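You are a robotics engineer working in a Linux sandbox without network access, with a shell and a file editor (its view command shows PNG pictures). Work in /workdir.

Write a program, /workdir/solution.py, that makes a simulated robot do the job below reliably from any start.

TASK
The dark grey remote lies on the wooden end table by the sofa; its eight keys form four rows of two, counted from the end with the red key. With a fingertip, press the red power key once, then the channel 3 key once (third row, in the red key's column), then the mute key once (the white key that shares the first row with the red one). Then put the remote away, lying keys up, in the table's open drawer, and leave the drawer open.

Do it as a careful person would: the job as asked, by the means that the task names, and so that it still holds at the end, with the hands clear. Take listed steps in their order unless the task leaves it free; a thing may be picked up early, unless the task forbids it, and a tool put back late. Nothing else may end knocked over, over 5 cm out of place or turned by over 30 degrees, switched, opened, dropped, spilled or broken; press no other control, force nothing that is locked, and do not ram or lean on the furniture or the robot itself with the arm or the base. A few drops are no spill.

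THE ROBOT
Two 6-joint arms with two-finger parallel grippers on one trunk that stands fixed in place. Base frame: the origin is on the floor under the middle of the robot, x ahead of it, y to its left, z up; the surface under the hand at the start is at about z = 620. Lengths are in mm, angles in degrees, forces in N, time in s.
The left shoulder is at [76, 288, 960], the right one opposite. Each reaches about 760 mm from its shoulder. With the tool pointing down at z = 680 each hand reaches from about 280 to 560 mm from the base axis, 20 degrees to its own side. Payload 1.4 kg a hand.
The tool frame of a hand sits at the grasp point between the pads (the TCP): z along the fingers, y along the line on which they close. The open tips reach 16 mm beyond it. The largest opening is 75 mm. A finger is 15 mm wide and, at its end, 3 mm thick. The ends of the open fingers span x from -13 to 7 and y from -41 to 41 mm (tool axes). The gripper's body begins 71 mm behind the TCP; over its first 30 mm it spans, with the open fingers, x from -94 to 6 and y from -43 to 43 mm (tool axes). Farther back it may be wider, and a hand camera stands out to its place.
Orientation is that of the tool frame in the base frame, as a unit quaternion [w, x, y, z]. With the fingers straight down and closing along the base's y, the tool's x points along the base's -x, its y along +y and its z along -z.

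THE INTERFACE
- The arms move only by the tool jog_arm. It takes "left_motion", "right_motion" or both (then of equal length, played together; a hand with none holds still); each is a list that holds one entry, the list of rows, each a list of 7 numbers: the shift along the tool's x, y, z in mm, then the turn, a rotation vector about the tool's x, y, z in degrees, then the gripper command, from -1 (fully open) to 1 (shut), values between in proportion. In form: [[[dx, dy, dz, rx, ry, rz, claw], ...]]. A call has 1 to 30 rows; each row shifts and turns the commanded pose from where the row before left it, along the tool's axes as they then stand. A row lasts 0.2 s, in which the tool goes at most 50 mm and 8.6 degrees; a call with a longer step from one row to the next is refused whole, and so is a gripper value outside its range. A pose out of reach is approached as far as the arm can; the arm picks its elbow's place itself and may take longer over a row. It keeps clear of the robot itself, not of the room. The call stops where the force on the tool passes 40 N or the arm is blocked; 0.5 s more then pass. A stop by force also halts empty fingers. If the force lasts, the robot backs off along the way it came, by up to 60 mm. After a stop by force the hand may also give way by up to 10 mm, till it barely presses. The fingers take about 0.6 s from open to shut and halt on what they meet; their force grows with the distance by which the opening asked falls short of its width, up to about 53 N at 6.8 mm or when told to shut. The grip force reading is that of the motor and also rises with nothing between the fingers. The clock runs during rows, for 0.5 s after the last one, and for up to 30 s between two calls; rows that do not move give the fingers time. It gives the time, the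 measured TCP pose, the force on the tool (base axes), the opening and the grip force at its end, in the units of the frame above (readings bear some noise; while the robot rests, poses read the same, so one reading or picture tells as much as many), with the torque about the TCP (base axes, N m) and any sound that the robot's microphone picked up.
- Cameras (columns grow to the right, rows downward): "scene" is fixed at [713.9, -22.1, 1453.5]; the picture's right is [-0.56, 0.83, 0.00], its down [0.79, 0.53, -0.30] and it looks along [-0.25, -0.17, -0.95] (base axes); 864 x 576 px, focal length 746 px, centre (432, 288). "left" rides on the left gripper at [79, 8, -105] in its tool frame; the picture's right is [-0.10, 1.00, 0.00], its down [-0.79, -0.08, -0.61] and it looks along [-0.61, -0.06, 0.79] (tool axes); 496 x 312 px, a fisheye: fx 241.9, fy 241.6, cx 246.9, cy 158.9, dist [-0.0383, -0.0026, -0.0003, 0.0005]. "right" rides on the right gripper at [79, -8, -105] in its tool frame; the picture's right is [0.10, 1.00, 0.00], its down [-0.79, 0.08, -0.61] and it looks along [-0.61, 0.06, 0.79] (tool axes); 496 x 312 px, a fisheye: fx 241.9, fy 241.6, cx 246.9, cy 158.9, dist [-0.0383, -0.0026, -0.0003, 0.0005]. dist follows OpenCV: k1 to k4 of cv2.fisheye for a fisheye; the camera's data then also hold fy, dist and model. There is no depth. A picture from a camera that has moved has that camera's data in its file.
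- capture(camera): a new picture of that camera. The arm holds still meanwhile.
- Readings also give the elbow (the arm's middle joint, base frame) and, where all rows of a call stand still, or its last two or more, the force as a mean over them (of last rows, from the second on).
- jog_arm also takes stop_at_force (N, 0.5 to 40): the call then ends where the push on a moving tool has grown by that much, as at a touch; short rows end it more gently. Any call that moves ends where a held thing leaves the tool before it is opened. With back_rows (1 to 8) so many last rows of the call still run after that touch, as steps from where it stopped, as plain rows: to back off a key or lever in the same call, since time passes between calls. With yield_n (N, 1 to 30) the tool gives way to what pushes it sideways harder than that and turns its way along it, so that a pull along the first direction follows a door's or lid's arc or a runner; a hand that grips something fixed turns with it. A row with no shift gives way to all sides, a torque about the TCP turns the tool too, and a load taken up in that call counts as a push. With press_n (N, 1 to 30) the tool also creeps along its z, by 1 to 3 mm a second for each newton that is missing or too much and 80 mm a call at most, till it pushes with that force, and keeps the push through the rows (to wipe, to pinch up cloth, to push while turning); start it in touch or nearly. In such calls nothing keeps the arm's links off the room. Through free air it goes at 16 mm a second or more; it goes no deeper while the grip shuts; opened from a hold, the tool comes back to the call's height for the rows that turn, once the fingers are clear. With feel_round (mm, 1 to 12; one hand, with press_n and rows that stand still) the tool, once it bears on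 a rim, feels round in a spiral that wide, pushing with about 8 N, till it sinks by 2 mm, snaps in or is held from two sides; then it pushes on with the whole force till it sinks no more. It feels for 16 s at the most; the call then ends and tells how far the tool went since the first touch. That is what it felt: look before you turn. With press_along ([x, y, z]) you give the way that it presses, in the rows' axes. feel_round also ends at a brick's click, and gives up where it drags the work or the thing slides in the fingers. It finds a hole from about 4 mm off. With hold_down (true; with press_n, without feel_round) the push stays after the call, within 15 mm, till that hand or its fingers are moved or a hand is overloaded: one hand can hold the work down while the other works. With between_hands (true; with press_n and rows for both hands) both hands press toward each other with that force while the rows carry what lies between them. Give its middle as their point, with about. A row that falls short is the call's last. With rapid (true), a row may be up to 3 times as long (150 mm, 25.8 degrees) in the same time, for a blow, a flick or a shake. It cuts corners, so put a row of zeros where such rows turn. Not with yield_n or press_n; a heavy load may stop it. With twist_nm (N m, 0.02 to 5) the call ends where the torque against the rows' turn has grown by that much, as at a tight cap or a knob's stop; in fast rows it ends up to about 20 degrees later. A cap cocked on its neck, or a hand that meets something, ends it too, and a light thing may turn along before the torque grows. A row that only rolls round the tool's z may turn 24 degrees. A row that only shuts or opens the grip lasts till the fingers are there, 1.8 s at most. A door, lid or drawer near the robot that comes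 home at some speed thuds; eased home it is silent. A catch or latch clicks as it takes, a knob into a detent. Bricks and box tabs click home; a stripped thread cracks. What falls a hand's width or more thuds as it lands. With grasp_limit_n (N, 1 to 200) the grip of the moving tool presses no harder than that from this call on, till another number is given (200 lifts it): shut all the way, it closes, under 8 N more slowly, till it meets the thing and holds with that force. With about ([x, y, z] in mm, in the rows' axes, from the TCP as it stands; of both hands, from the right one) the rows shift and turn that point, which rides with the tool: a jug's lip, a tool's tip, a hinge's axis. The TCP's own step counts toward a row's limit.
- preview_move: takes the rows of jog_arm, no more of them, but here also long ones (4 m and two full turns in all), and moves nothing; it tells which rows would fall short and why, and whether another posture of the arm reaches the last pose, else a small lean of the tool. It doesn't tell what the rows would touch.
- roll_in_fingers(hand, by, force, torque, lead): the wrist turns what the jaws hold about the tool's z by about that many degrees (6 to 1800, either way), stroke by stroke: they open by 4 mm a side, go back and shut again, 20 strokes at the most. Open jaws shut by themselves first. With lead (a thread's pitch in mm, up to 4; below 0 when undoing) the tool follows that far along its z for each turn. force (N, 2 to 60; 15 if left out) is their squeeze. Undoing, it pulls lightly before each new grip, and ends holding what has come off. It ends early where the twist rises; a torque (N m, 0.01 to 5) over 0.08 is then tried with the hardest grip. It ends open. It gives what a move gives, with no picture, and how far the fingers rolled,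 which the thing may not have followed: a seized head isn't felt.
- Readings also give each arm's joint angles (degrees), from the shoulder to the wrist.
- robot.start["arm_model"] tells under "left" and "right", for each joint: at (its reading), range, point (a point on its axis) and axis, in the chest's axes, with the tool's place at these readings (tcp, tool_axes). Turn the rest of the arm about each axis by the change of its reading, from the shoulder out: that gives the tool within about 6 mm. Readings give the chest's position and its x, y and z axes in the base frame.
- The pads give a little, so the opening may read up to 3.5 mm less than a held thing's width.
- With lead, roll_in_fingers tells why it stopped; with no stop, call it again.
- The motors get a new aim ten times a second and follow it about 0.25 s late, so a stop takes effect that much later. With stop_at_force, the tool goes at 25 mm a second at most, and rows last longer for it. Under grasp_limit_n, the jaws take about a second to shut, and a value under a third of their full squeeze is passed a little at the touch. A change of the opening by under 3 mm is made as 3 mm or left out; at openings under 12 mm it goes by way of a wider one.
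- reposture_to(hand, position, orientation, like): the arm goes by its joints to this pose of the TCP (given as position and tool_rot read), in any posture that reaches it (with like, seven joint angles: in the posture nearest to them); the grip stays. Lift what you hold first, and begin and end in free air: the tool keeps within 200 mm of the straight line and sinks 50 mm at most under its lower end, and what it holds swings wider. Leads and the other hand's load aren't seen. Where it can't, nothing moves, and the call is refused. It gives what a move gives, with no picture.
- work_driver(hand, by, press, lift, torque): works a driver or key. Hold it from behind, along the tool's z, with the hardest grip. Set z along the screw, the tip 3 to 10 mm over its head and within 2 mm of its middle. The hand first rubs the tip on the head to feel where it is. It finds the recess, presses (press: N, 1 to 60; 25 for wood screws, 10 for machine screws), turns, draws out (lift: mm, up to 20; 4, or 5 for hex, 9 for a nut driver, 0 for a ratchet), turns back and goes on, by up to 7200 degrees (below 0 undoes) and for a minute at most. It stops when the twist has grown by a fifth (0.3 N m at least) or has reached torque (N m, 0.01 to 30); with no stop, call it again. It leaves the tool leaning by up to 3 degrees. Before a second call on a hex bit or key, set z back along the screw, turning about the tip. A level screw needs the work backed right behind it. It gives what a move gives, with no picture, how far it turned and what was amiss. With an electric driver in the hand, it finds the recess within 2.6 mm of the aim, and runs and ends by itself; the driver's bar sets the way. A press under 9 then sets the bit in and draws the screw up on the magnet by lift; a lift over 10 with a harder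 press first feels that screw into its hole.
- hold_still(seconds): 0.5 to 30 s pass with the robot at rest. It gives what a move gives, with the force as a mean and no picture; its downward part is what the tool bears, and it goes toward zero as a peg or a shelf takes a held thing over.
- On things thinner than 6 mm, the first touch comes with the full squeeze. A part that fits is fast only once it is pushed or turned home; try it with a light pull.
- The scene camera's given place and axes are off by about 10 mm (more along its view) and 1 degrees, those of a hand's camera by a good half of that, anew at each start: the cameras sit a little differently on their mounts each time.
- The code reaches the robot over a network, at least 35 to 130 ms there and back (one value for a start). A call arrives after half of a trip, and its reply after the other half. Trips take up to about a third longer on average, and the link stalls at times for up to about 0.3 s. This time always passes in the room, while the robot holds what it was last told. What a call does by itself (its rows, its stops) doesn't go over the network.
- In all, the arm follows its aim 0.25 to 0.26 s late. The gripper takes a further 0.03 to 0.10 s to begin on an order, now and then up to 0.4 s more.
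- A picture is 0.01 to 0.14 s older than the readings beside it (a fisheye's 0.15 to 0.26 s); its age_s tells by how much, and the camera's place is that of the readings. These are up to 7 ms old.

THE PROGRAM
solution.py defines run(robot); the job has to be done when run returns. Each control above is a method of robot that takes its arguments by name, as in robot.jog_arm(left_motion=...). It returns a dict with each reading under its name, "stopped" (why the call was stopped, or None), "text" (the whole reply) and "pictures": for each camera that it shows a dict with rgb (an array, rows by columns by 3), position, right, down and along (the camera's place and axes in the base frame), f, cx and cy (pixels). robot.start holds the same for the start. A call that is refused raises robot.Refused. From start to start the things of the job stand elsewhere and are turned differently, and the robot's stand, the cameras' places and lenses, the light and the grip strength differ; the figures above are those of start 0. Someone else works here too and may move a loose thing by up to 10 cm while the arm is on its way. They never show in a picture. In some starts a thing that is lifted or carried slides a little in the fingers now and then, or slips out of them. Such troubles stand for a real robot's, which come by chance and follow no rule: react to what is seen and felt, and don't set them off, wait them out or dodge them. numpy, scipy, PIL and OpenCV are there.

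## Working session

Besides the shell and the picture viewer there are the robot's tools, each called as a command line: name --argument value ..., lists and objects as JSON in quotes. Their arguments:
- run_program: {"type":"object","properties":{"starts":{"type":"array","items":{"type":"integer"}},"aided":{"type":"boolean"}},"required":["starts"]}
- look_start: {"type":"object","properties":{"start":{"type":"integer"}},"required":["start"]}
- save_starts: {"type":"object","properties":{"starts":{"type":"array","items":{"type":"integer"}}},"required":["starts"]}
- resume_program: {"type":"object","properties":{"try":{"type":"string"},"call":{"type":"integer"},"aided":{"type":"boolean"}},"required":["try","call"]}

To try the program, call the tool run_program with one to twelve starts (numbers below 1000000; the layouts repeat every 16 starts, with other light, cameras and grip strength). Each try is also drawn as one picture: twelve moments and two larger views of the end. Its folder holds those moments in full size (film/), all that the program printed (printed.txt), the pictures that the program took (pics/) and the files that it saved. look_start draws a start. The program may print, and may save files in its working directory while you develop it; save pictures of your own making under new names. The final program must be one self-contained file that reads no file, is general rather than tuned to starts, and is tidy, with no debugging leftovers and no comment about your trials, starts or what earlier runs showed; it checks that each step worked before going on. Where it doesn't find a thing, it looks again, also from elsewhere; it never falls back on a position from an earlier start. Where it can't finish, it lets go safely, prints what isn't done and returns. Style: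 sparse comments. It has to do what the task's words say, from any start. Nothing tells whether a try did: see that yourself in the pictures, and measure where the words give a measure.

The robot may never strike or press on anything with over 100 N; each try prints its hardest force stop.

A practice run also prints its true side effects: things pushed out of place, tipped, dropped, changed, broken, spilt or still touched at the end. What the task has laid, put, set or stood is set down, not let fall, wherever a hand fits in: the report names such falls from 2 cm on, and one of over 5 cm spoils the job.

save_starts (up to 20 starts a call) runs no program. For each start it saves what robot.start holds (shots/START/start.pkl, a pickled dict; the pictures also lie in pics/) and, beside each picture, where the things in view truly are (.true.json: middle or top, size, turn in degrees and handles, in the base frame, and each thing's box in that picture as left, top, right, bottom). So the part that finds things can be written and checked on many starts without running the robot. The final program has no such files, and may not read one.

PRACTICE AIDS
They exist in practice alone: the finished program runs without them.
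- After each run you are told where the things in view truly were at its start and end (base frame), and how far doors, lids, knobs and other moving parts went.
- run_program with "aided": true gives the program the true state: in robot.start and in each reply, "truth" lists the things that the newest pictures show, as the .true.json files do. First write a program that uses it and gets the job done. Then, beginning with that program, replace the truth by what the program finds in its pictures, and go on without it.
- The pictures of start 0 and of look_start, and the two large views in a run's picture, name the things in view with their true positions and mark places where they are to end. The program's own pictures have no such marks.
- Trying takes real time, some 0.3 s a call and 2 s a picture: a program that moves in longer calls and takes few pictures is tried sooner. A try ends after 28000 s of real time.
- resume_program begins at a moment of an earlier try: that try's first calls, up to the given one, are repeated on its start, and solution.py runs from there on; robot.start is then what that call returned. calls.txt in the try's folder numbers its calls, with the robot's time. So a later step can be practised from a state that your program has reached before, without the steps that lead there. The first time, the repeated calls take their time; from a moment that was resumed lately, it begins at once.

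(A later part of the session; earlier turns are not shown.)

View /workdir/dev/m0.jpg

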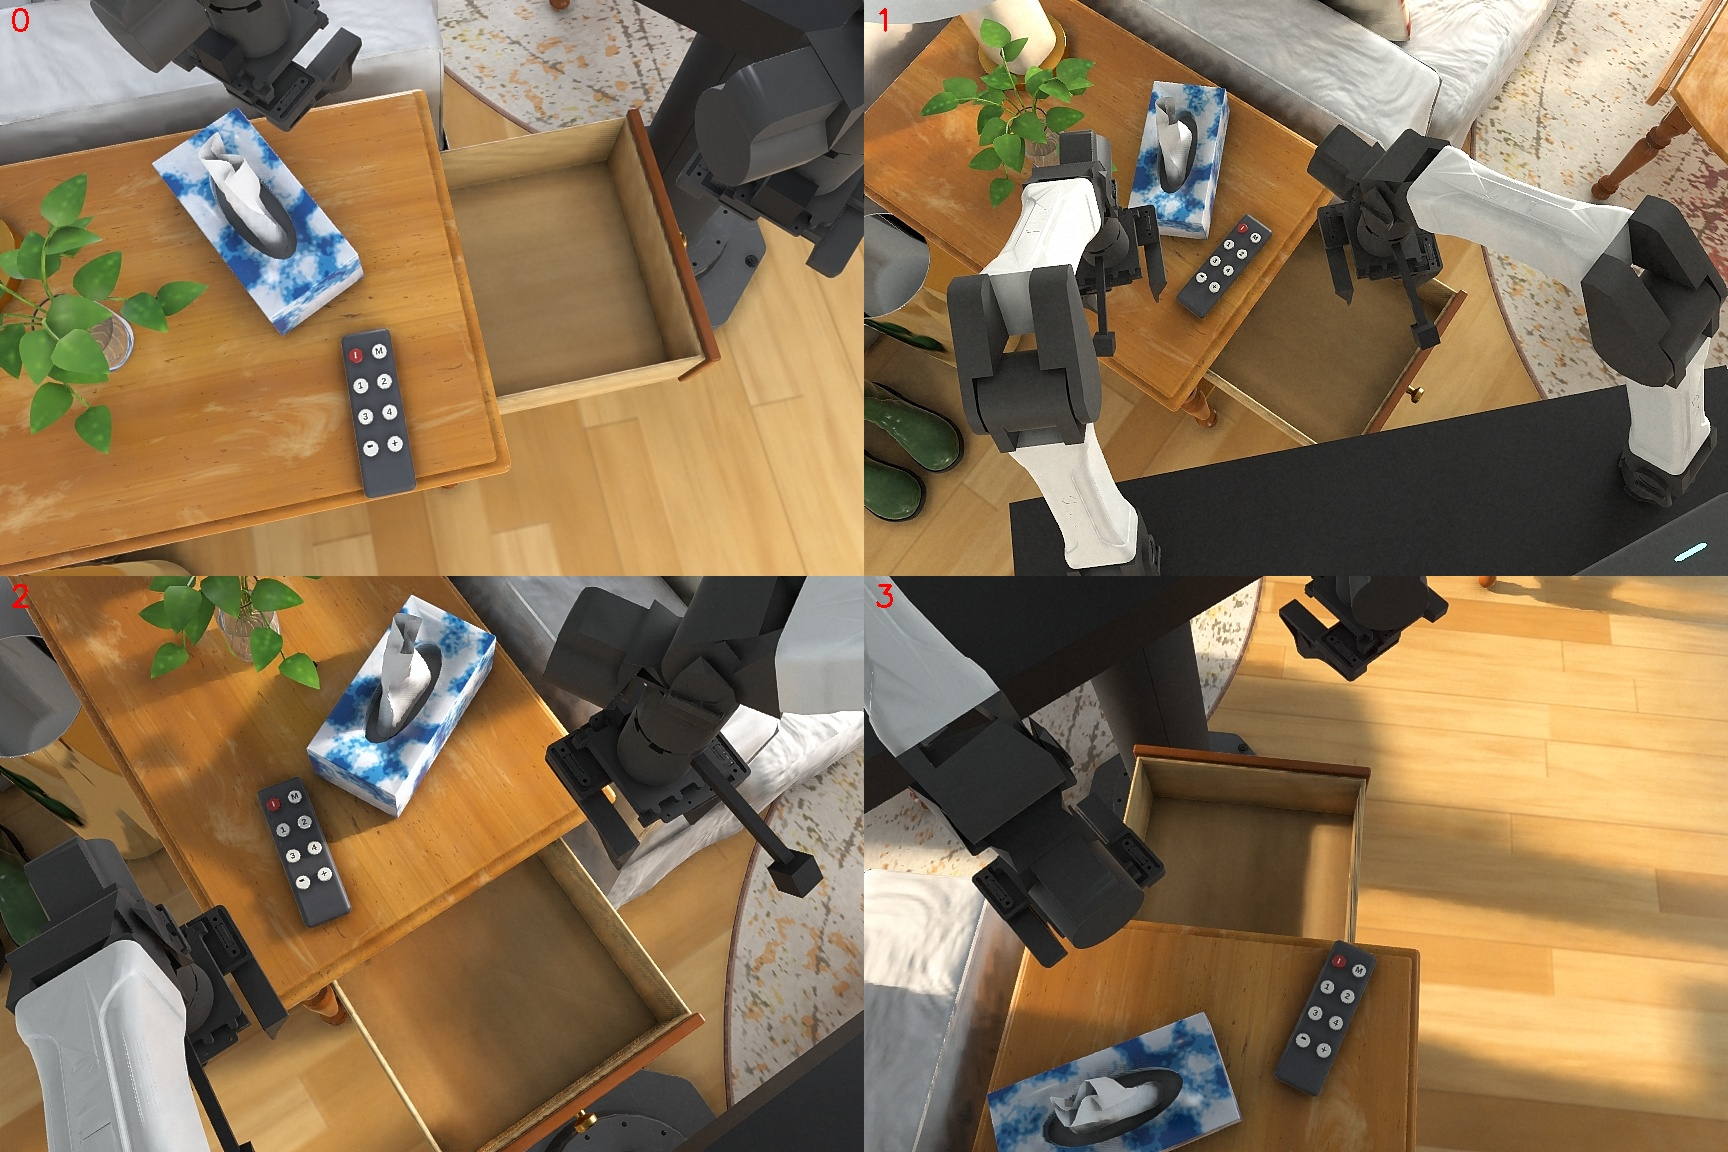

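View /workdir/dev/m1.jpg

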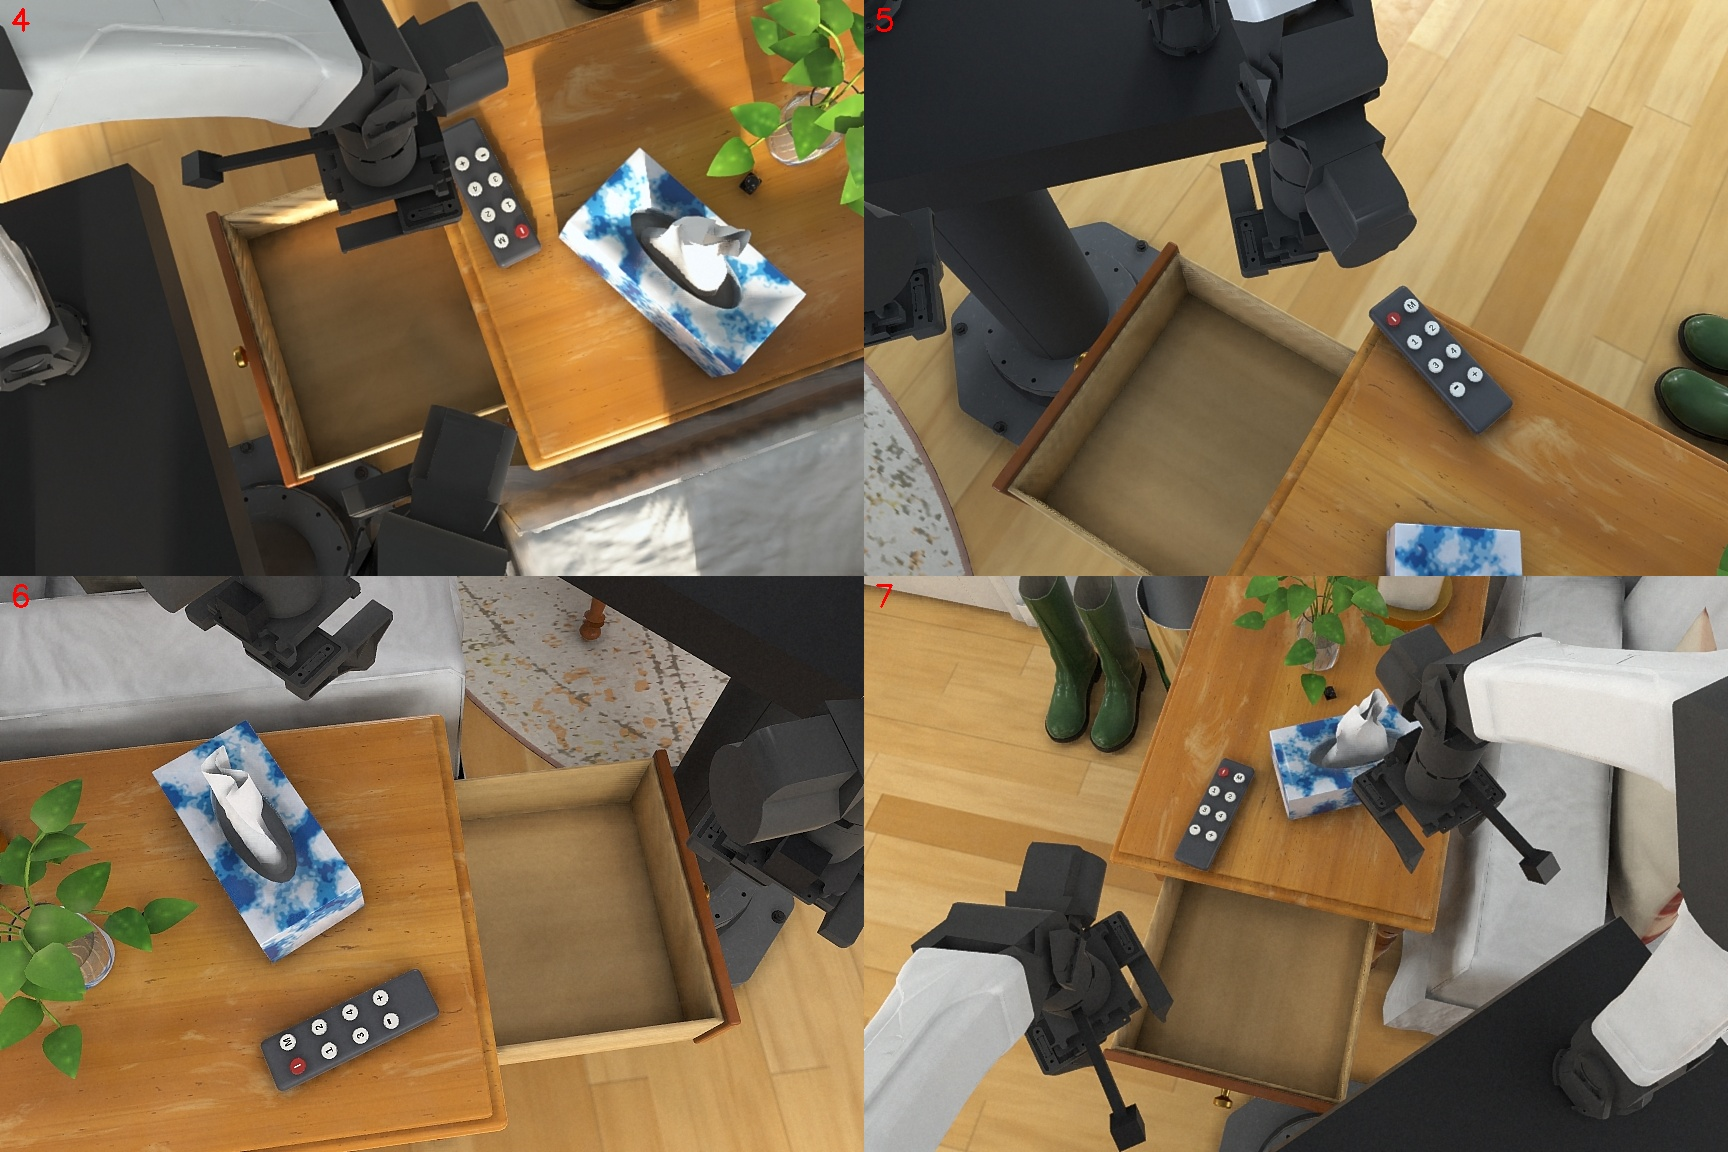

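View /workdir/dev/m2.jpg

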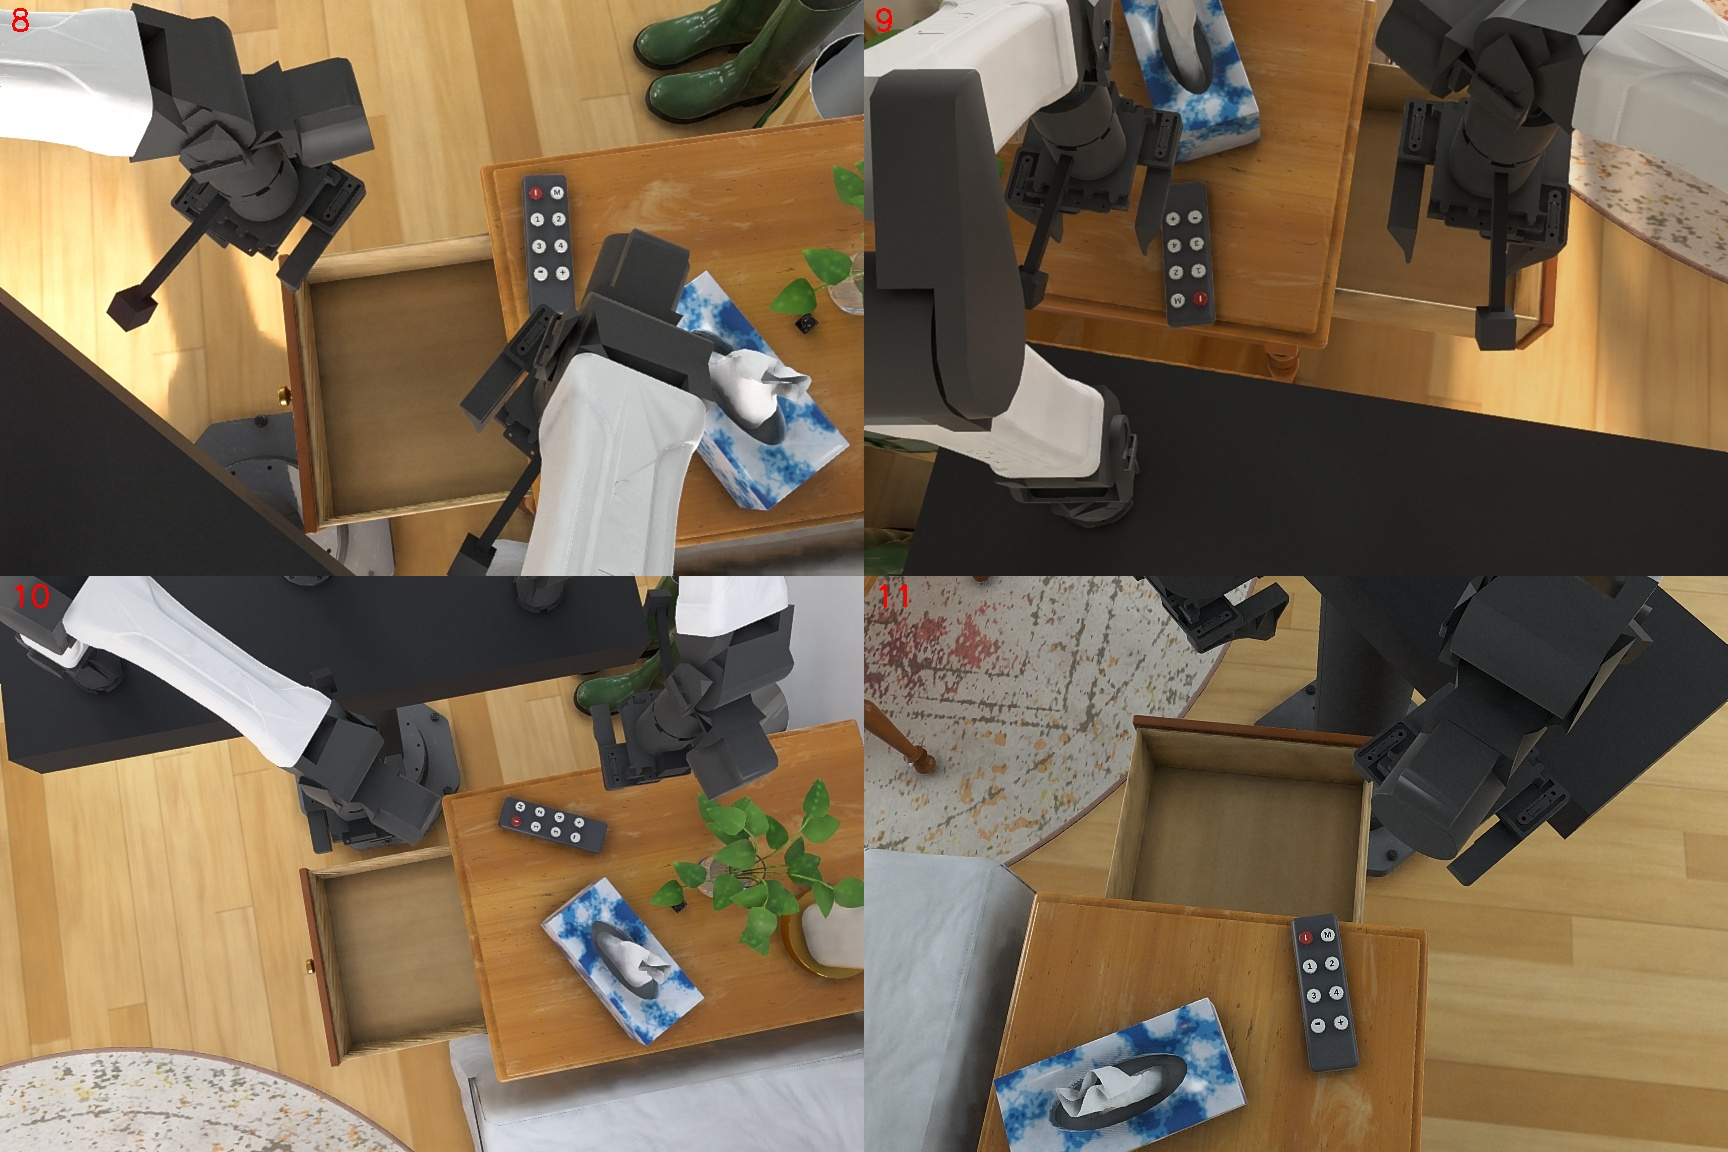

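View /workdir/dev/m3.jpg

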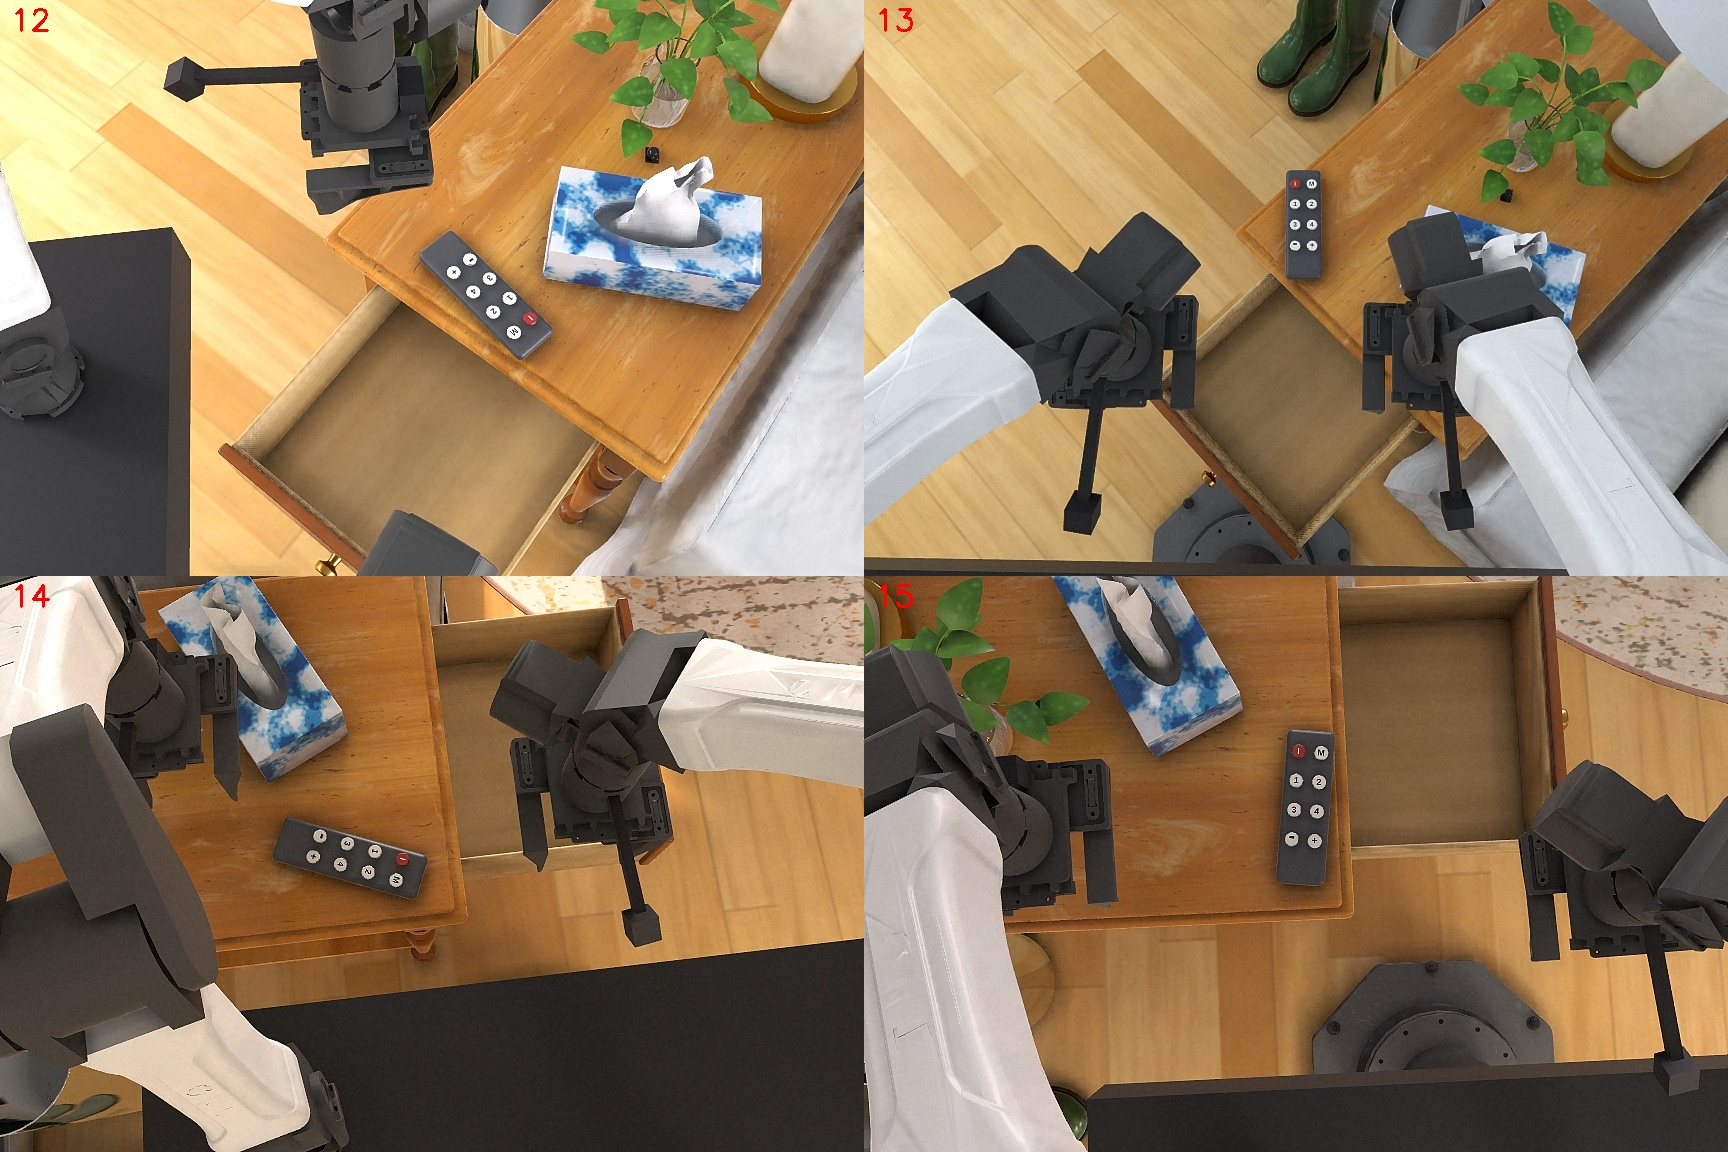

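```bash
cd /workdir; python3 -c "
import pickle, json, numpy as np
for s in range(16):
    d=pickle.load(open(f'shots/{s}/start.pkl','rb'))
    T={}
    for c in ['left','right','scene']:
        for t in json.load(open(f'shots/{s}/pics/000_{c}.true.json'))['things']: T[t['name']]=t
    print('---',s,'L',d['left_position'],'R',d['right_position'],'cam',d['pictures']['scene']['position'],d['pictures']['scene']['f'], d['chest position'])
    for n,t in T.items():
        if 'key' in n and 'power' not in n and 'mute' not in n and 'three' not in n: continue
        print('   ',n,{k:v for k,v in t.items() if k in('centre','top','size','yaw','foot_top_z','now','axis','shut_open') and not ('key' in n and k!='centre')})
"
```

```text
--- 0 L [330.2, 52.2, 901.1] R [435.1, -346.5, 866.1] cam [ 713.9  -22.1 1453.5] 745.6 [-0.1, -0.0, 960.1]
    remote power key {'centre': [612.0, -200.0, 641.0]}
    remote channel three key {'centre': [660.0, -153.0, 641.0]}
    remote mute key {'centre': [593.0, -182.0, 641.0]}
    television remote {'centre': [647.0, -148.0, 629.0], 'size': [56.0, 180.0, 18.0], 'yaw': 134.0, 'foot_top_z': [620.0, 638.0]}
    inside of the end table drawer {'top': [410.0, -134.0, 466.0], 'size': [316.0, 400.0], 'yaw': -135.0}
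    paper tissue {'centre': [544.0, -382.0, 736.0], 'size': [104.0, 38.0, 142.0], 'yaw': -108.0, 'foot_top_z': [665.0, 807.0]}
    tissue box {'centre': [544.0, -382.0, 655.0], 'size': [235.0, 117.0, 70.0], 'yaw': -108.0, 'foot_top_z': [620.0, 690.0]}
    rooted pothos cutting {'centre': [756.0, -452.0, 727.0], 'size': [282.0, 273.0, 208.0], 'yaw': 135.0, 'foot_top_z': [624.0, 831.0]}
    cutting jar {'centre': [757.0, -453.0, 673.0], 'size': [72.0, 70.0, 105.0], 'yaw': 135.0, 'foot_top_z': [620.0, 725.0]}
    end table drawer {'centre': [368.0, -92.0, 501.0], 'axis': [-0.71, 0.71, 0.0], 'now': 310.0, 'shut_open': [0.0, 315.0]}
--- 1 L [390.5, 275.0, 829.1] R [328.1, -46.3, 885.8] cam [  74.5  102.1 1791.6] 791.3 [0.0, 0.2, 960.0]
    remote power key {'centre': [535.0, 113.0, 641.0]}
    remote channel three key {'centre': [490.0, 164.0, 641.0]}
    remote mute key {'centre': [516.0, 96.0, 641.0]}
    television remote {'centre': [484.0, 151.0, 629.0], 'size': [56.0, 180.0, 18.0], 'yaw': -138.0, 'foot_top_z': [620.0, 638.0]}
    inside of the end table drawer {'top': [417.0, 57.0, 466.0], 'size': [316.0, 400.0], 'yaw': -45.0}
    paper tissue {'centre': [665.0, 191.0, 736.0], 'size': [104.0, 38.0, 142.0], 'yaw': -18.0, 'foot_top_z': [665.0, 807.0]}
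    tissue box {'centre': [665.0, 191.0, 655.0], 'size': [235.0, 117.0, 70.0], 'yaw': -18.0, 'foot_top_z': [620.0, 690.0]}
    rooted pothos cutting {'centre': [735.0, 403.0, 727.0], 'size': [282.0, 273.0, 208.0], 'yaw': -135.0, 'foot_top_z': [624.0, 831.0]}
    jet brooch {'centre': [711.0, 328.0, 628.0], 'size': [25.0, 18.0, 16.0], 'yaw': -105.0, 'foot_top_z': [620.0, 636.0]}
    end table drawer {'centre': [375.0, 14.0, 501.0], 'axis': [-0.71, -0.71, 0.0], 'now': 310.0, 'shut_open': [0.0, 315.0]}
    cutting jar {'centre': [735.0, 403.0, 673.0], 'size': [72.0, 70.0, 105.0], 'yaw': -135.0, 'foot_top_z': [620.0, 725.0]}
--- 2 L [427.5, 308.4, 836.4] R [382.8, -89.3, 875.4] cam [ 307.9  184.  1511.3] 791.3 [0.0, -0.0, 959.9]
    remote power key {'centre': [686.0, 158.0, 641.0]}
    remote channel three key {'centre': [620.0, 171.0, 641.0]}
    remote mute key {'centre': [681.0, 132.0, 641.0]}
    television remote {'centre': [623.0, 157.0, 629.0], 'size': [56.0, 180.0, 18.0], 'yaw': -101.0, 'foot_top_z': [620.0, 638.0]}
    inside of the end table drawer {'top': [435.0, 45.0, 466.0], 'size': [316.0, 400.0], 'yaw': -90.0}
    paper tissue {'centre': [705.0, -35.0, 736.0], 'size': [104.0, 38.0, 142.0], 'yaw': -63.0, 'foot_top_z': [665.0, 807.0]}
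    tissue box {'centre': [705.0, -35.0, 655.0], 'size': [235.0, 117.0, 70.0], 'yaw': -63.0, 'foot_top_z': [620.0, 690.0]}
    end table drawer {'centre': [375.0, 45.0, 501.0], 'axis': [-1.0, 0.0, 0.0], 'now': 310.0, 'shut_open': [0.0, 315.0]}
--- 3 L [326.9, 75.1, 883.3] R [361.5, -277.6, 836.4] cam [ 683.7 -284.1 1447.6] 678.9 [-0.2, 0.0, 960.0]
    remote power key {'centre': [569.0, -90.0, 641.0]}
    remote channel three key {'centre': [598.0, -152.0, 641.0]}
    remote mute key {'centre': [593.0, -79.0, 641.0]}
    television remote {'centre': [607.0, -141.0, 629.0], 'size': [56.0, 180.0, 18.0], 'yaw': 25.0, 'foot_top_z': [620.0, 638.0]}
    inside of the end table drawer {'top': [410.0, -134.0, 466.0], 'size': [316.0, 400.0], 'yaw': -135.0}
    paper tissue {'centre': [544.0, -382.0, 736.0], 'size': [104.0, 38.0, 142.0], 'yaw': -108.0, 'foot_top_z': [665.0, 807.0]}
    tissue box {'centre': [544.0, -382.0, 655.0], 'size': [235.0, 117.0, 70.0], 'yaw': -108.0, 'foot_top_z': [620.0, 690.0]}
    end table drawer {'centre': [368.0, -92.0, 501.0], 'axis': [-0.71, 0.71, 0.0], 'now': 310.0, 'shut_open': [0.0, 315.0]}
    rooted pothos cutting {'centre': [756.0, -452.0, 727.0], 'size': [282.0, 273.0, 208.0], 'yaw': 135.0, 'foot_top_z': [624.0, 831.0]}
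--- 4 L [328.6, 345.4, 841.9] R [268.5, 51.6, 856.4] cam [ 352.6  140.2 1505. ] 791.3 [-0.0, -0.1, 960.2]
    remote power key {'centre': [508.0, 309.0, 641.0]}
    remote channel three key {'centre': [500.0, 376.0, 641.0]}
    remote mute key {'centre': [483.0, 306.0, 641.0]}
    television remote {'centre': [488.0, 369.0, 629.0], 'size': [56.0, 180.0, 18.0], 'yaw': -173.0, 'foot_top_z': [620.0, 638.0]}
    inside of the end table drawer {'top': [385.0, 295.0, 466.0], 'size': [316.0, 400.0], 'yaw': -90.0}
    end table drawer {'centre': [325.0, 295.0, 501.0], 'axis': [-1.0, 0.0, 0.0], 'now': 310.0, 'shut_open': [0.0, 315.0]}
    paper tissue {'centre': [655.0, 215.0, 736.0], 'size': [104.0, 38.0, 142.0], 'yaw': -63.0, 'foot_top_z': [665.0, 807.0]}
    tissue box {'centre': [655.0, 215.0, 655.0], 'size': [235.0, 117.0, 70.0], 'yaw': -63.0, 'foot_top_z': [620.0, 690.0]}
--- 5 L [254.9, 362.8, 844.6] R [271.4, 12.1, 886.3] cam [ 596.5  270.1 1461.1] 791.3 [0.2, -0.1, 960.0]
    remote power key {'centre': [324.0, 455.0, 641.0]}
    remote channel three key {'centre': [386.0, 483.0, 641.0]}
    remote mute key {'centre': [313.0, 479.0, 641.0]}
    television remote {'centre': [375.0, 492.0, 629.0], 'size': [56.0, 180.0, 18.0], 'yaw': 114.0, 'foot_top_z': [620.0, 638.0]}
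    inside of the end table drawer {'top': [417.0, 269.0, 466.0], 'size': [316.0, 400.0], 'yaw': -45.0}
    end table drawer {'centre': [375.0, 226.0, 501.0], 'axis': [-0.71, -0.71, 0.0], 'now': 310.0, 'shut_open': [0.0, 315.0]}
    paper tissue {'centre': [665.0, 403.0, 736.0], 'size': [104.0, 38.0, 142.0], 'yaw': -18.0, 'foot_top_z': [665.0, 807.0]}
--- 6 L [331.1, 47.8, 876.8] R [410.3, -354.7, 891.0] cam [ 711.3  -20.2 1459.4] 791.3 [-0.2, -0.1, 960.0]
    remote power key {'centre': [701.0, -193.0, 641.0]}
    remote channel three key {'centre': [640.0, -162.0, 641.0]}
    remote mute key {'centre': [689.0, -216.0, 641.0]}
    television remote {'centre': [639.0, -177.0, 629.0], 'size': [56.0, 180.0, 18.0], 'yaw': -116.0, 'foot_top_z': [620.0, 638.0]}
    inside of the end table drawer {'top': [410.0, -134.0, 466.0], 'size': [316.0, 400.0], 'yaw': -135.0}
    paper tissue {'centre': [544.0, -382.0, 736.0], 'size': [104.0, 38.0, 142.0], 'yaw': -108.0, 'foot_top_z': [665.0, 807.0]}
    tissue box {'centre': [544.0, -382.0, 655.0], 'size': [235.0, 117.0, 70.0], 'yaw': -108.0, 'foot_top_z': [620.0, 690.0]}
    rooted pothos cutting {'centre': [756.0, -452.0, 727.0], 'size': [282.0, 273.0, 208.0], 'yaw': 135.0, 'foot_top_z': [624.0, 831.0]}
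    jet brooch {'centre': [682.0, -428.0, 628.0], 'size': [25.0, 18.0, 16.0], 'yaw': 165.0, 'foot_top_z': [620.0, 636.0]}
    end table drawer {'centre': [368.0, -92.0, 501.0], 'axis': [-0.71, 0.71, 0.0], 'now': 310.0, 'shut_open': [0.0, 315.0]}
    cutting jar {'centre': [757.0, -453.0, 673.0], 'size': [72.0, 70.0, 105.0], 'yaw': 135.0, 'foot_top_z': [620.0, 725.0]}
--- 7 L [329.7, 58.3, 833.4] R [327.2, -328.0, 839.5] cam [ 207.4  -50.3 1461.8] 616.2 [-0.1, -0.1, 959.9]
    remote power key {'centre': [637.0, -206.0, 641.0]}
    remote channel three key {'centre': [597.0, -151.0, 641.0]}
    remote mute key {'centre': [616.0, -221.0, 641.0]}
    television remote {'centre': [590.0, -163.0, 629.0], 'size': [56.0, 180.0, 18.0], 'yaw': -144.0, 'foot_top_z': [620.0, 638.0]}
    inside of the end table drawer {'top': [410.0, -134.0, 466.0], 'size': [316.0, 400.0], 'yaw': -135.0}
    paper tissue {'centre': [544.0, -382.0, 736.0], 'size': [104.0, 38.0, 142.0], 'yaw': -108.0, 'foot_top_z': [665.0, 807.0]}
    tissue box {'centre': [544.0, -382.0, 655.0], 'size': [235.0, 117.0, 70.0], 'yaw': -108.0, 'foot_top_z': [620.0, 690.0]}
    end table drawer {'centre': [368.0, -92.0, 501.0], 'axis': [-0.71, 0.71, 0.0], 'now': 310.0, 'shut_open': [0.0, 315.0]}
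    jet brooch {'centre': [682.0, -428.0, 628.0], 'size': [25.0, 18.0, 16.0], 'yaw': 165.0, 'foot_top_z': [620.0, 636.0]}
--- 8 L [328.7, 61.7, 863.8] R [327.6, -221.2, 871.5] cam [ 276.6 -161.9 1484.6] 743.0 [-0.2, 0.0, 960.0]
    remote power key {'centre': [616.0, -76.0, 641.0]}
    remote channel three key {'centre': [563.0, -118.0, 641.0]}
    remote mute key {'centre': [632.0, -96.0, 641.0]}
    television remote {'centre': [576.0, -124.0, 629.0], 'size': [56.0, 180.0, 18.0], 'yaw': -52.0, 'foot_top_z': [620.0, 638.0]}
    inside of the end table drawer {'top': [410.0, -134.0, 466.0], 'size': [316.0, 400.0], 'yaw': -135.0}
    paper tissue {'centre': [544.0, -382.0, 736.0], 'size': [104.0, 38.0, 142.0], 'yaw': -108.0, 'foot_top_z': [665.0, 807.0]}
    tissue box {'centre': [544.0, -382.0, 655.0], 'size': [235.0, 117.0, 70.0], 'yaw': -108.0, 'foot_top_z': [620.0, 690.0]}
    end table drawer {'centre': [368.0, -92.0, 501.0], 'axis': [-0.71, 0.71, 0.0], 'now': 310.0, 'shut_open': [0.0, 315.0]}
--- 9 L [264.0, 344.1, 861.8] R [268.7, 41.5, 928.6] cam [  35.1  140.  1518.8] 791.3 [0.0, -0.1, 959.9]
    remote power key {'centre': [284.0, 282.0, 641.0]}
    remote channel three key {'centre': [350.0, 299.0, 641.0]}
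    remote mute key {'centre': [278.0, 307.0, 641.0]}
    television remote {'centre': [341.0, 310.0, 629.0], 'size': [56.0, 180.0, 18.0], 'yaw': 105.0, 'foot_top_z': [620.0, 638.0]}
    inside of the end table drawer {'top': [505.0, 85.0, 466.0], 'size': [316.0, 400.0], 'yaw': 0.0}
    rooted pothos cutting {'centre': [485.0, 554.0, 727.0], 'size': [282.0, 273.0, 208.0], 'yaw': -90.0, 'foot_top_z': [624.0, 831.0]}
    paper tissue {'centre': [585.0, 355.0, 736.0], 'size': [104.0, 38.0, 142.0], 'yaw': 27.0, 'foot_top_z': [665.0, 807.0]}
    cutting jar {'centre': [485.0, 555.0, 673.0], 'size': [72.0, 70.0, 105.0], 'yaw': -90.0, 'foot_top_z': [620.0, 725.0]}
    jet brooch {'centre': [520.0, 484.0, 628.0], 'size': [25.0, 18.0, 16.0], 'yaw': -60.0, 'foot_top_z': [620.0, 636.0]}
    tissue box {'centre': [585.0, 355.0, 655.0], 'size': [235.0, 117.0, 70.0], 'yaw': 27.0, 'foot_top_z': [620.0, 690.0]}
--- 10 L [279.4, 362.2, 890.8] R [272.6, 17.2, 849.8] cam [ 490.5   75.4 1579.7] 568.9 [-0.0, -0.0, 959.8]
    remote power key {'centre': [332.0, 244.0, 641.0]}
    remote channel three key {'centre': [362.0, 304.0, 641.0]}
    remote mute key {'centre': [309.0, 255.0, 641.0]}
    television remote {'centre': [348.0, 305.0, 629.0], 'size': [56.0, 180.0, 18.0], 'yaw': 153.0, 'foot_top_z': [620.0, 638.0]}
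    inside of the end table drawer {'top': [505.0, 85.0, 466.0], 'size': [316.0, 400.0], 'yaw': 0.0}
    rooted pothos cutting {'centre': [485.0, 554.0, 727.0], 'size': [282.0, 273.0, 208.0], 'yaw': -90.0, 'foot_top_z': [624.0, 831.0]}
    paper tissue {'centre': [585.0, 355.0, 736.0], 'size': [104.0, 38.0, 142.0], 'yaw': 27.0, 'foot_top_z': [665.0, 807.0]}
    cutting jar {'centre': [485.0, 555.0, 673.0], 'size': [72.0, 70.0, 105.0], 'yaw': -90.0, 'foot_top_z': [620.0, 725.0]}
    jet brooch {'centre': [520.0, 484.0, 628.0], 'size': [25.0, 18.0, 16.0], 'yaw': -60.0, 'foot_top_z': [620.0, 636.0]}
    tissue box {'centre': [585.0, 355.0, 655.0], 'size': [235.0, 117.0, 70.0], 'yaw': 27.0, 'foot_top_z': [620.0, 690.0]}
    end table drawer {'centre': [505.0, 25.0, 501.0], 'axis': [0.0, -1.0, 0.0], 'now': 310.0, 'shut_open': [0.0, 315.0]}
--- 11 L [250.6, 358.2, 929.0] R [268.2, 37.3, 859.5] cam [ 525.6  450.2 1465.8] 715.8 [-0.1, -0.1, 960.1]
    remote power key {'centre': [404.0, 322.0, 641.0]}
    remote channel three key {'centre': [440.0, 380.0, 641.0]}
    remote mute key {'centre': [382.0, 336.0, 641.0]}
    television remote {'centre': [426.0, 382.0, 629.0], 'size': [56.0, 180.0, 18.0], 'yaw': 148.0, 'foot_top_z': [620.0, 638.0]}
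    inside of the end table drawer {'top': [417.0, 198.0, 466.0], 'size': [316.0, 400.0], 'yaw': -45.0}
    end table drawer {'centre': [375.0, 156.0, 501.0], 'axis': [-0.71, -0.71, 0.0], 'now': 310.0, 'shut_open': [0.0, 315.0]}
--- 12 L [303.2, 459.3, 883.8] R [270.5, 25.6, 912.0] cam [ 350.5   57.7 1488.3] 791.3 [-0.0, -0.2, 960.1]
    remote power key {'centre': [507.0, 395.0, 641.0]}
    remote channel three key {'centre': [469.0, 451.0, 641.0]}
    remote mute key {'centre': [486.0, 381.0, 641.0]}
    television remote {'centre': [462.0, 439.0, 629.0], 'size': [56.0, 180.0, 18.0], 'yaw': -146.0, 'foot_top_z': [620.0, 638.0]}
    inside of the end table drawer {'top': [417.0, 339.0, 466.0], 'size': [316.0, 400.0], 'yaw': -45.0}
    paper tissue {'centre': [665.0, 474.0, 736.0], 'size': [104.0, 38.0, 142.0], 'yaw': -18.0, 'foot_top_z': [665.0, 807.0]}
    end table drawer {'centre': [375.0, 297.0, 501.0], 'axis': [-0.71, -0.71, 0.0], 'now': 310.0, 'shut_open': [0.0, 315.0]}
    tissue box {'centre': [665.0, 474.0, 655.0], 'size': [235.0, 117.0, 70.0], 'yaw': -18.0, 'foot_top_z': [620.0, 690.0]}
--- 13 L [328.2, 57.6, 914.3] R [328.6, -221.3, 885.1] cam [ 298.7 -100.5 1502.8] 602.1 [-0.2, 0.0, 960.1]
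    remote power key {'centre': [688.0, -90.0, 641.0]}
    remote channel three key {'centre': [620.0, -91.0, 641.0]}
    remote mute key {'centre': [688.0, -116.0, 641.0]}
    television remote {'centre': [626.0, -104.0, 629.0], 'size': [56.0, 180.0, 18.0], 'yaw': -89.0, 'foot_top_z': [620.0, 638.0]}
    inside of the end table drawer {'top': [410.0, -134.0, 466.0], 'size': [316.0, 400.0], 'yaw': -135.0}
    paper tissue {'centre': [544.0, -382.0, 736.0], 'size': [104.0, 38.0, 142.0], 'yaw': -108.0, 'foot_top_z': [665.0, 807.0]}
    tissue box {'centre': [544.0, -382.0, 655.0], 'size': [235.0, 117.0, 70.0], 'yaw': -108.0, 'foot_top_z': [620.0, 690.0]}
    end table drawer {'centre': [368.0, -92.0, 501.0], 'axis': [-0.71, 0.71, 0.0], 'now': 310.0, 'shut_open': [0.0, 315.0]}
--- 14 L [355.9, 379.4, 876.4] R [269.5, 31.4, 835.7] cam [ 115.8  188.2 1543.9] 791.3 [0.1, -0.0, 960.1]
    remote power key {'centre': [334.0, 200.0, 641.0]}
    remote channel three key {'centre': [360.0, 262.0, 641.0]}
    remote mute key {'centre': [310.0, 210.0, 641.0]}
    television remote {'centre': [346.0, 262.0, 629.0], 'size': [56.0, 180.0, 18.0], 'yaw': 157.0, 'foot_top_z': [620.0, 638.0]}
    inside of the end table drawer {'top': [505.0, 85.0, 466.0], 'size': [316.0, 400.0], 'yaw': 0.0}
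    rooted pothos cutting {'centre': [485.0, 554.0, 727.0], 'size': [282.0, 273.0, 208.0], 'yaw': -90.0, 'foot_top_z': [624.0, 831.0]}
    paper tissue {'centre': [585.0, 355.0, 736.0], 'size': [104.0, 38.0, 142.0], 'yaw': 27.0, 'foot_top_z': [665.0, 807.0]}
    cutting jar {'centre': [485.0, 555.0, 673.0], 'size': [72.0, 70.0, 105.0], 'yaw': -90.0, 'foot_top_z': [620.0, 725.0]}
    jet brooch {'centre': [520.0, 484.0, 628.0], 'size': [25.0, 18.0, 16.0], 'yaw': -60.0, 'foot_top_z': [620.0, 636.0]}
    tissue box {'centre': [585.0, 355.0, 655.0], 'size': [235.0, 117.0, 70.0], 'yaw': 27.0, 'foot_top_z': [620.0, 690.0]}
    end table drawer {'centre': [505.0, 25.0, 501.0], 'axis': [0.0, -1.0, 0.0], 'now': 310.0, 'shut_open': [0.0, 315.0]}
--- 15 L [324.4, 442.5, 915.3] R [271.7, 9.0, 861.1] cam [ 291.9  252.7 1551.3] 791.3 [-0.1, -0.0, 960.1]
    remote power key {'centre': [500.0, 237.0, 641.0]}
    remote channel three key {'centre': [433.0, 246.0, 641.0]}
    remote mute key {'centre': [497.0, 212.0, 641.0]}
    television remote {'centre': [437.0, 232.0, 629.0], 'size': [56.0, 180.0, 18.0], 'yaw': -97.0, 'foot_top_z': [620.0, 638.0]}
    inside of the end table drawer {'top': [555.0, 135.0, 466.0], 'size': [316.0, 400.0], 'yaw': 0.0}
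    rooted pothos cutting {'centre': [535.0, 604.0, 727.0], 'size': [282.0, 273.0, 208.0], 'yaw': -90.0, 'foot_top_z': [624.0, 831.0]}
    cutting jar {'centre': [535.0, 605.0, 673.0], 'size': [72.0, 70.0, 105.0], 'yaw': -90.0, 'foot_top_z': [620.0, 725.0]}
    paper tissue {'centre': [635.0, 405.0, 736.0], 'size': [104.0, 38.0, 142.0], 'yaw': 27.0, 'foot_top_z': [665.0, 807.0]}
    jet brooch {'centre': [570.0, 535.0, 628.0], 'size': [25.0, 18.0, 16.0], 'yaw': -60.0, 'foot_top_z': [620.0, 636.0]}
    tissue box {'centre': [635.0, 405.0, 655.0], 'size': [235.0, 117.0, 70.0], 'yaw': 27.0, 'foot_top_z': [620.0, 690.0]}
```

```bash
cd /workdir; python3 -c "
import pickle, numpy as np, cv2
ims=[]
for s,c in [(1,'left'),(4,'left'),(7,'right'),(10,'left')]:
    d=pickle.load(open(f'shots/{s}/start.pkl','rb'))
    im=cv2.resize(d['pictures'][c]['rgb'],None,fx=1.7,fy=1.7,interpolation=cv2.INTER_CUBIC)
    cv2.putText(im,str(s)+c,(10,30),0,1,(255,0,0),2)
    ims.append(im)
m=np.vstack([np.hstack(ims[:2]),np.hstack(ims[2:])])
cv2.imwrite(f'dev/h.jpg',m[...,::-1])
for s in range(16):
    d=pickle.load(open(f'shots/{s}/start.pkl','rb'))
    p=d['pictures']
    print(s,[(p[c]['f'],p[c].get('fy'),p[c]['cx'],p[c]['cy'],p[c]['rgb'].shape[:2], list(p[c]['dist'])[:1]) for c in ['left','right']], p['scene'].get('dist'))
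"
```

```text
0 [(241.9, 241.6, 246.9, 158.9, (312, 496), [np.float64(-0.0383)]), (241.9, 241.6, 246.9, 158.9, (312, 496), [np.float64(-0.0383)])] None
1 [(241.9, 241.6, 246.9, 158.9, (312, 496), [np.float64(-0.0383)]), (241.9, 241.6, 246.9, 158.9, (312, 496), [np.float64(-0.0383)])] None
2 [(241.9, 241.6, 246.9, 158.9, (312, 496), [np.float64(-0.0383)]), (241.9, 241.6, 246.9, 158.9, (312, 496), [np.float64(-0.0383)])] None
3 [(241.9, 241.6, 246.9, 158.9, (312, 496), [np.float64(-0.0383)]), (241.9, 241.6, 246.9, 158.9, (312, 496), [np.float64(-0.0383)])] None
4 [(241.9, 241.6, 246.9, 158.9, (312, 496), [np.float64(-0.0383)]), (241.9, 241.6, 246.9, 158.9, (312, 496), [np.float64(-0.0383)])] None
5 [(241.9, 241.6, 246.9, 158.9, (312, 496), [np.float64(-0.0383)]), (241.9, 241.6, 246.9, 158.9, (312, 496), [np.float64(-0.0383)])] None
6 [(241.9, 241.6, 246.9, 158.9, (312, 496), [np.float64(-0.0383)]), (241.9, 241.6, 246.9, 158.9, (312, 496), [np.float64(-0.0383)])] None
7 [(241.9, 241.6, 246.9, 158.9, (312, 496), [np.float64(-0.0383)]), (241.9, 241.6, 246.9, 158.9, (312, 496), [np.float64(-0.0383)])] None
8 [(241.9, 241.6, 246.9, 158.9, (312, 496), [np.float64(-0.0383)]), (241.9, 241.6, 246.9, 158.9, (312, 496), [np.float64(-0.0383)])] None
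9 [(241.9, 241.6, 246.9, 158.9, (312, 496), [np.float64(-0.0383)]), (241.9, 241.6, 246.9, 158.9, (312, 496), [np.float64(-0.0383)])] None
10 [(241.9, 241.6, 246.9, 158.9, (312, 496), [np.float64(-0.0383)]), (241.9, 241.6, 246.9, 158.9, (312, 496), [np.float64(-0.0383)])] None
11 [(241.9, 241.6, 246.9, 158.9, (312, 496), [np.float64(-0.0383)]), (241.9, 241.6, 246.9, 158.9, (312, 496), [np.float64(-0.0383)])] None
12 [(241.9, 241.6, 246.9, 158.9, (312, 496), [np.float64(-0.0383)]), (241.9, 241.6, 246.9, 158.9, (312, 496), [np.float64(-0.0383)])] None
13 [(241.9, 241.6, 246.9, 158.9, (312, 496), [np.float64(-0.0383)]), (241.9, 241.6, 246.9, 158.9, (312, 496), [np.float64(-0.0383)])] None
14 [(241.9, 241.6, 246.9, 158.9, (312, 496), [np.float64(-0.0383)]), (241.9, 241.6, 246.9, 158.9, (312, 496), [np.float64(-0.0383)])] None
15 [(241.9, 241.6, 246.9, 158.9, (312, 496), [np.float64(-0.0383)]), (241.9, 241.6, 246.9, 158.9, (312, 496), [np.float64(-0.0383)])] None
```

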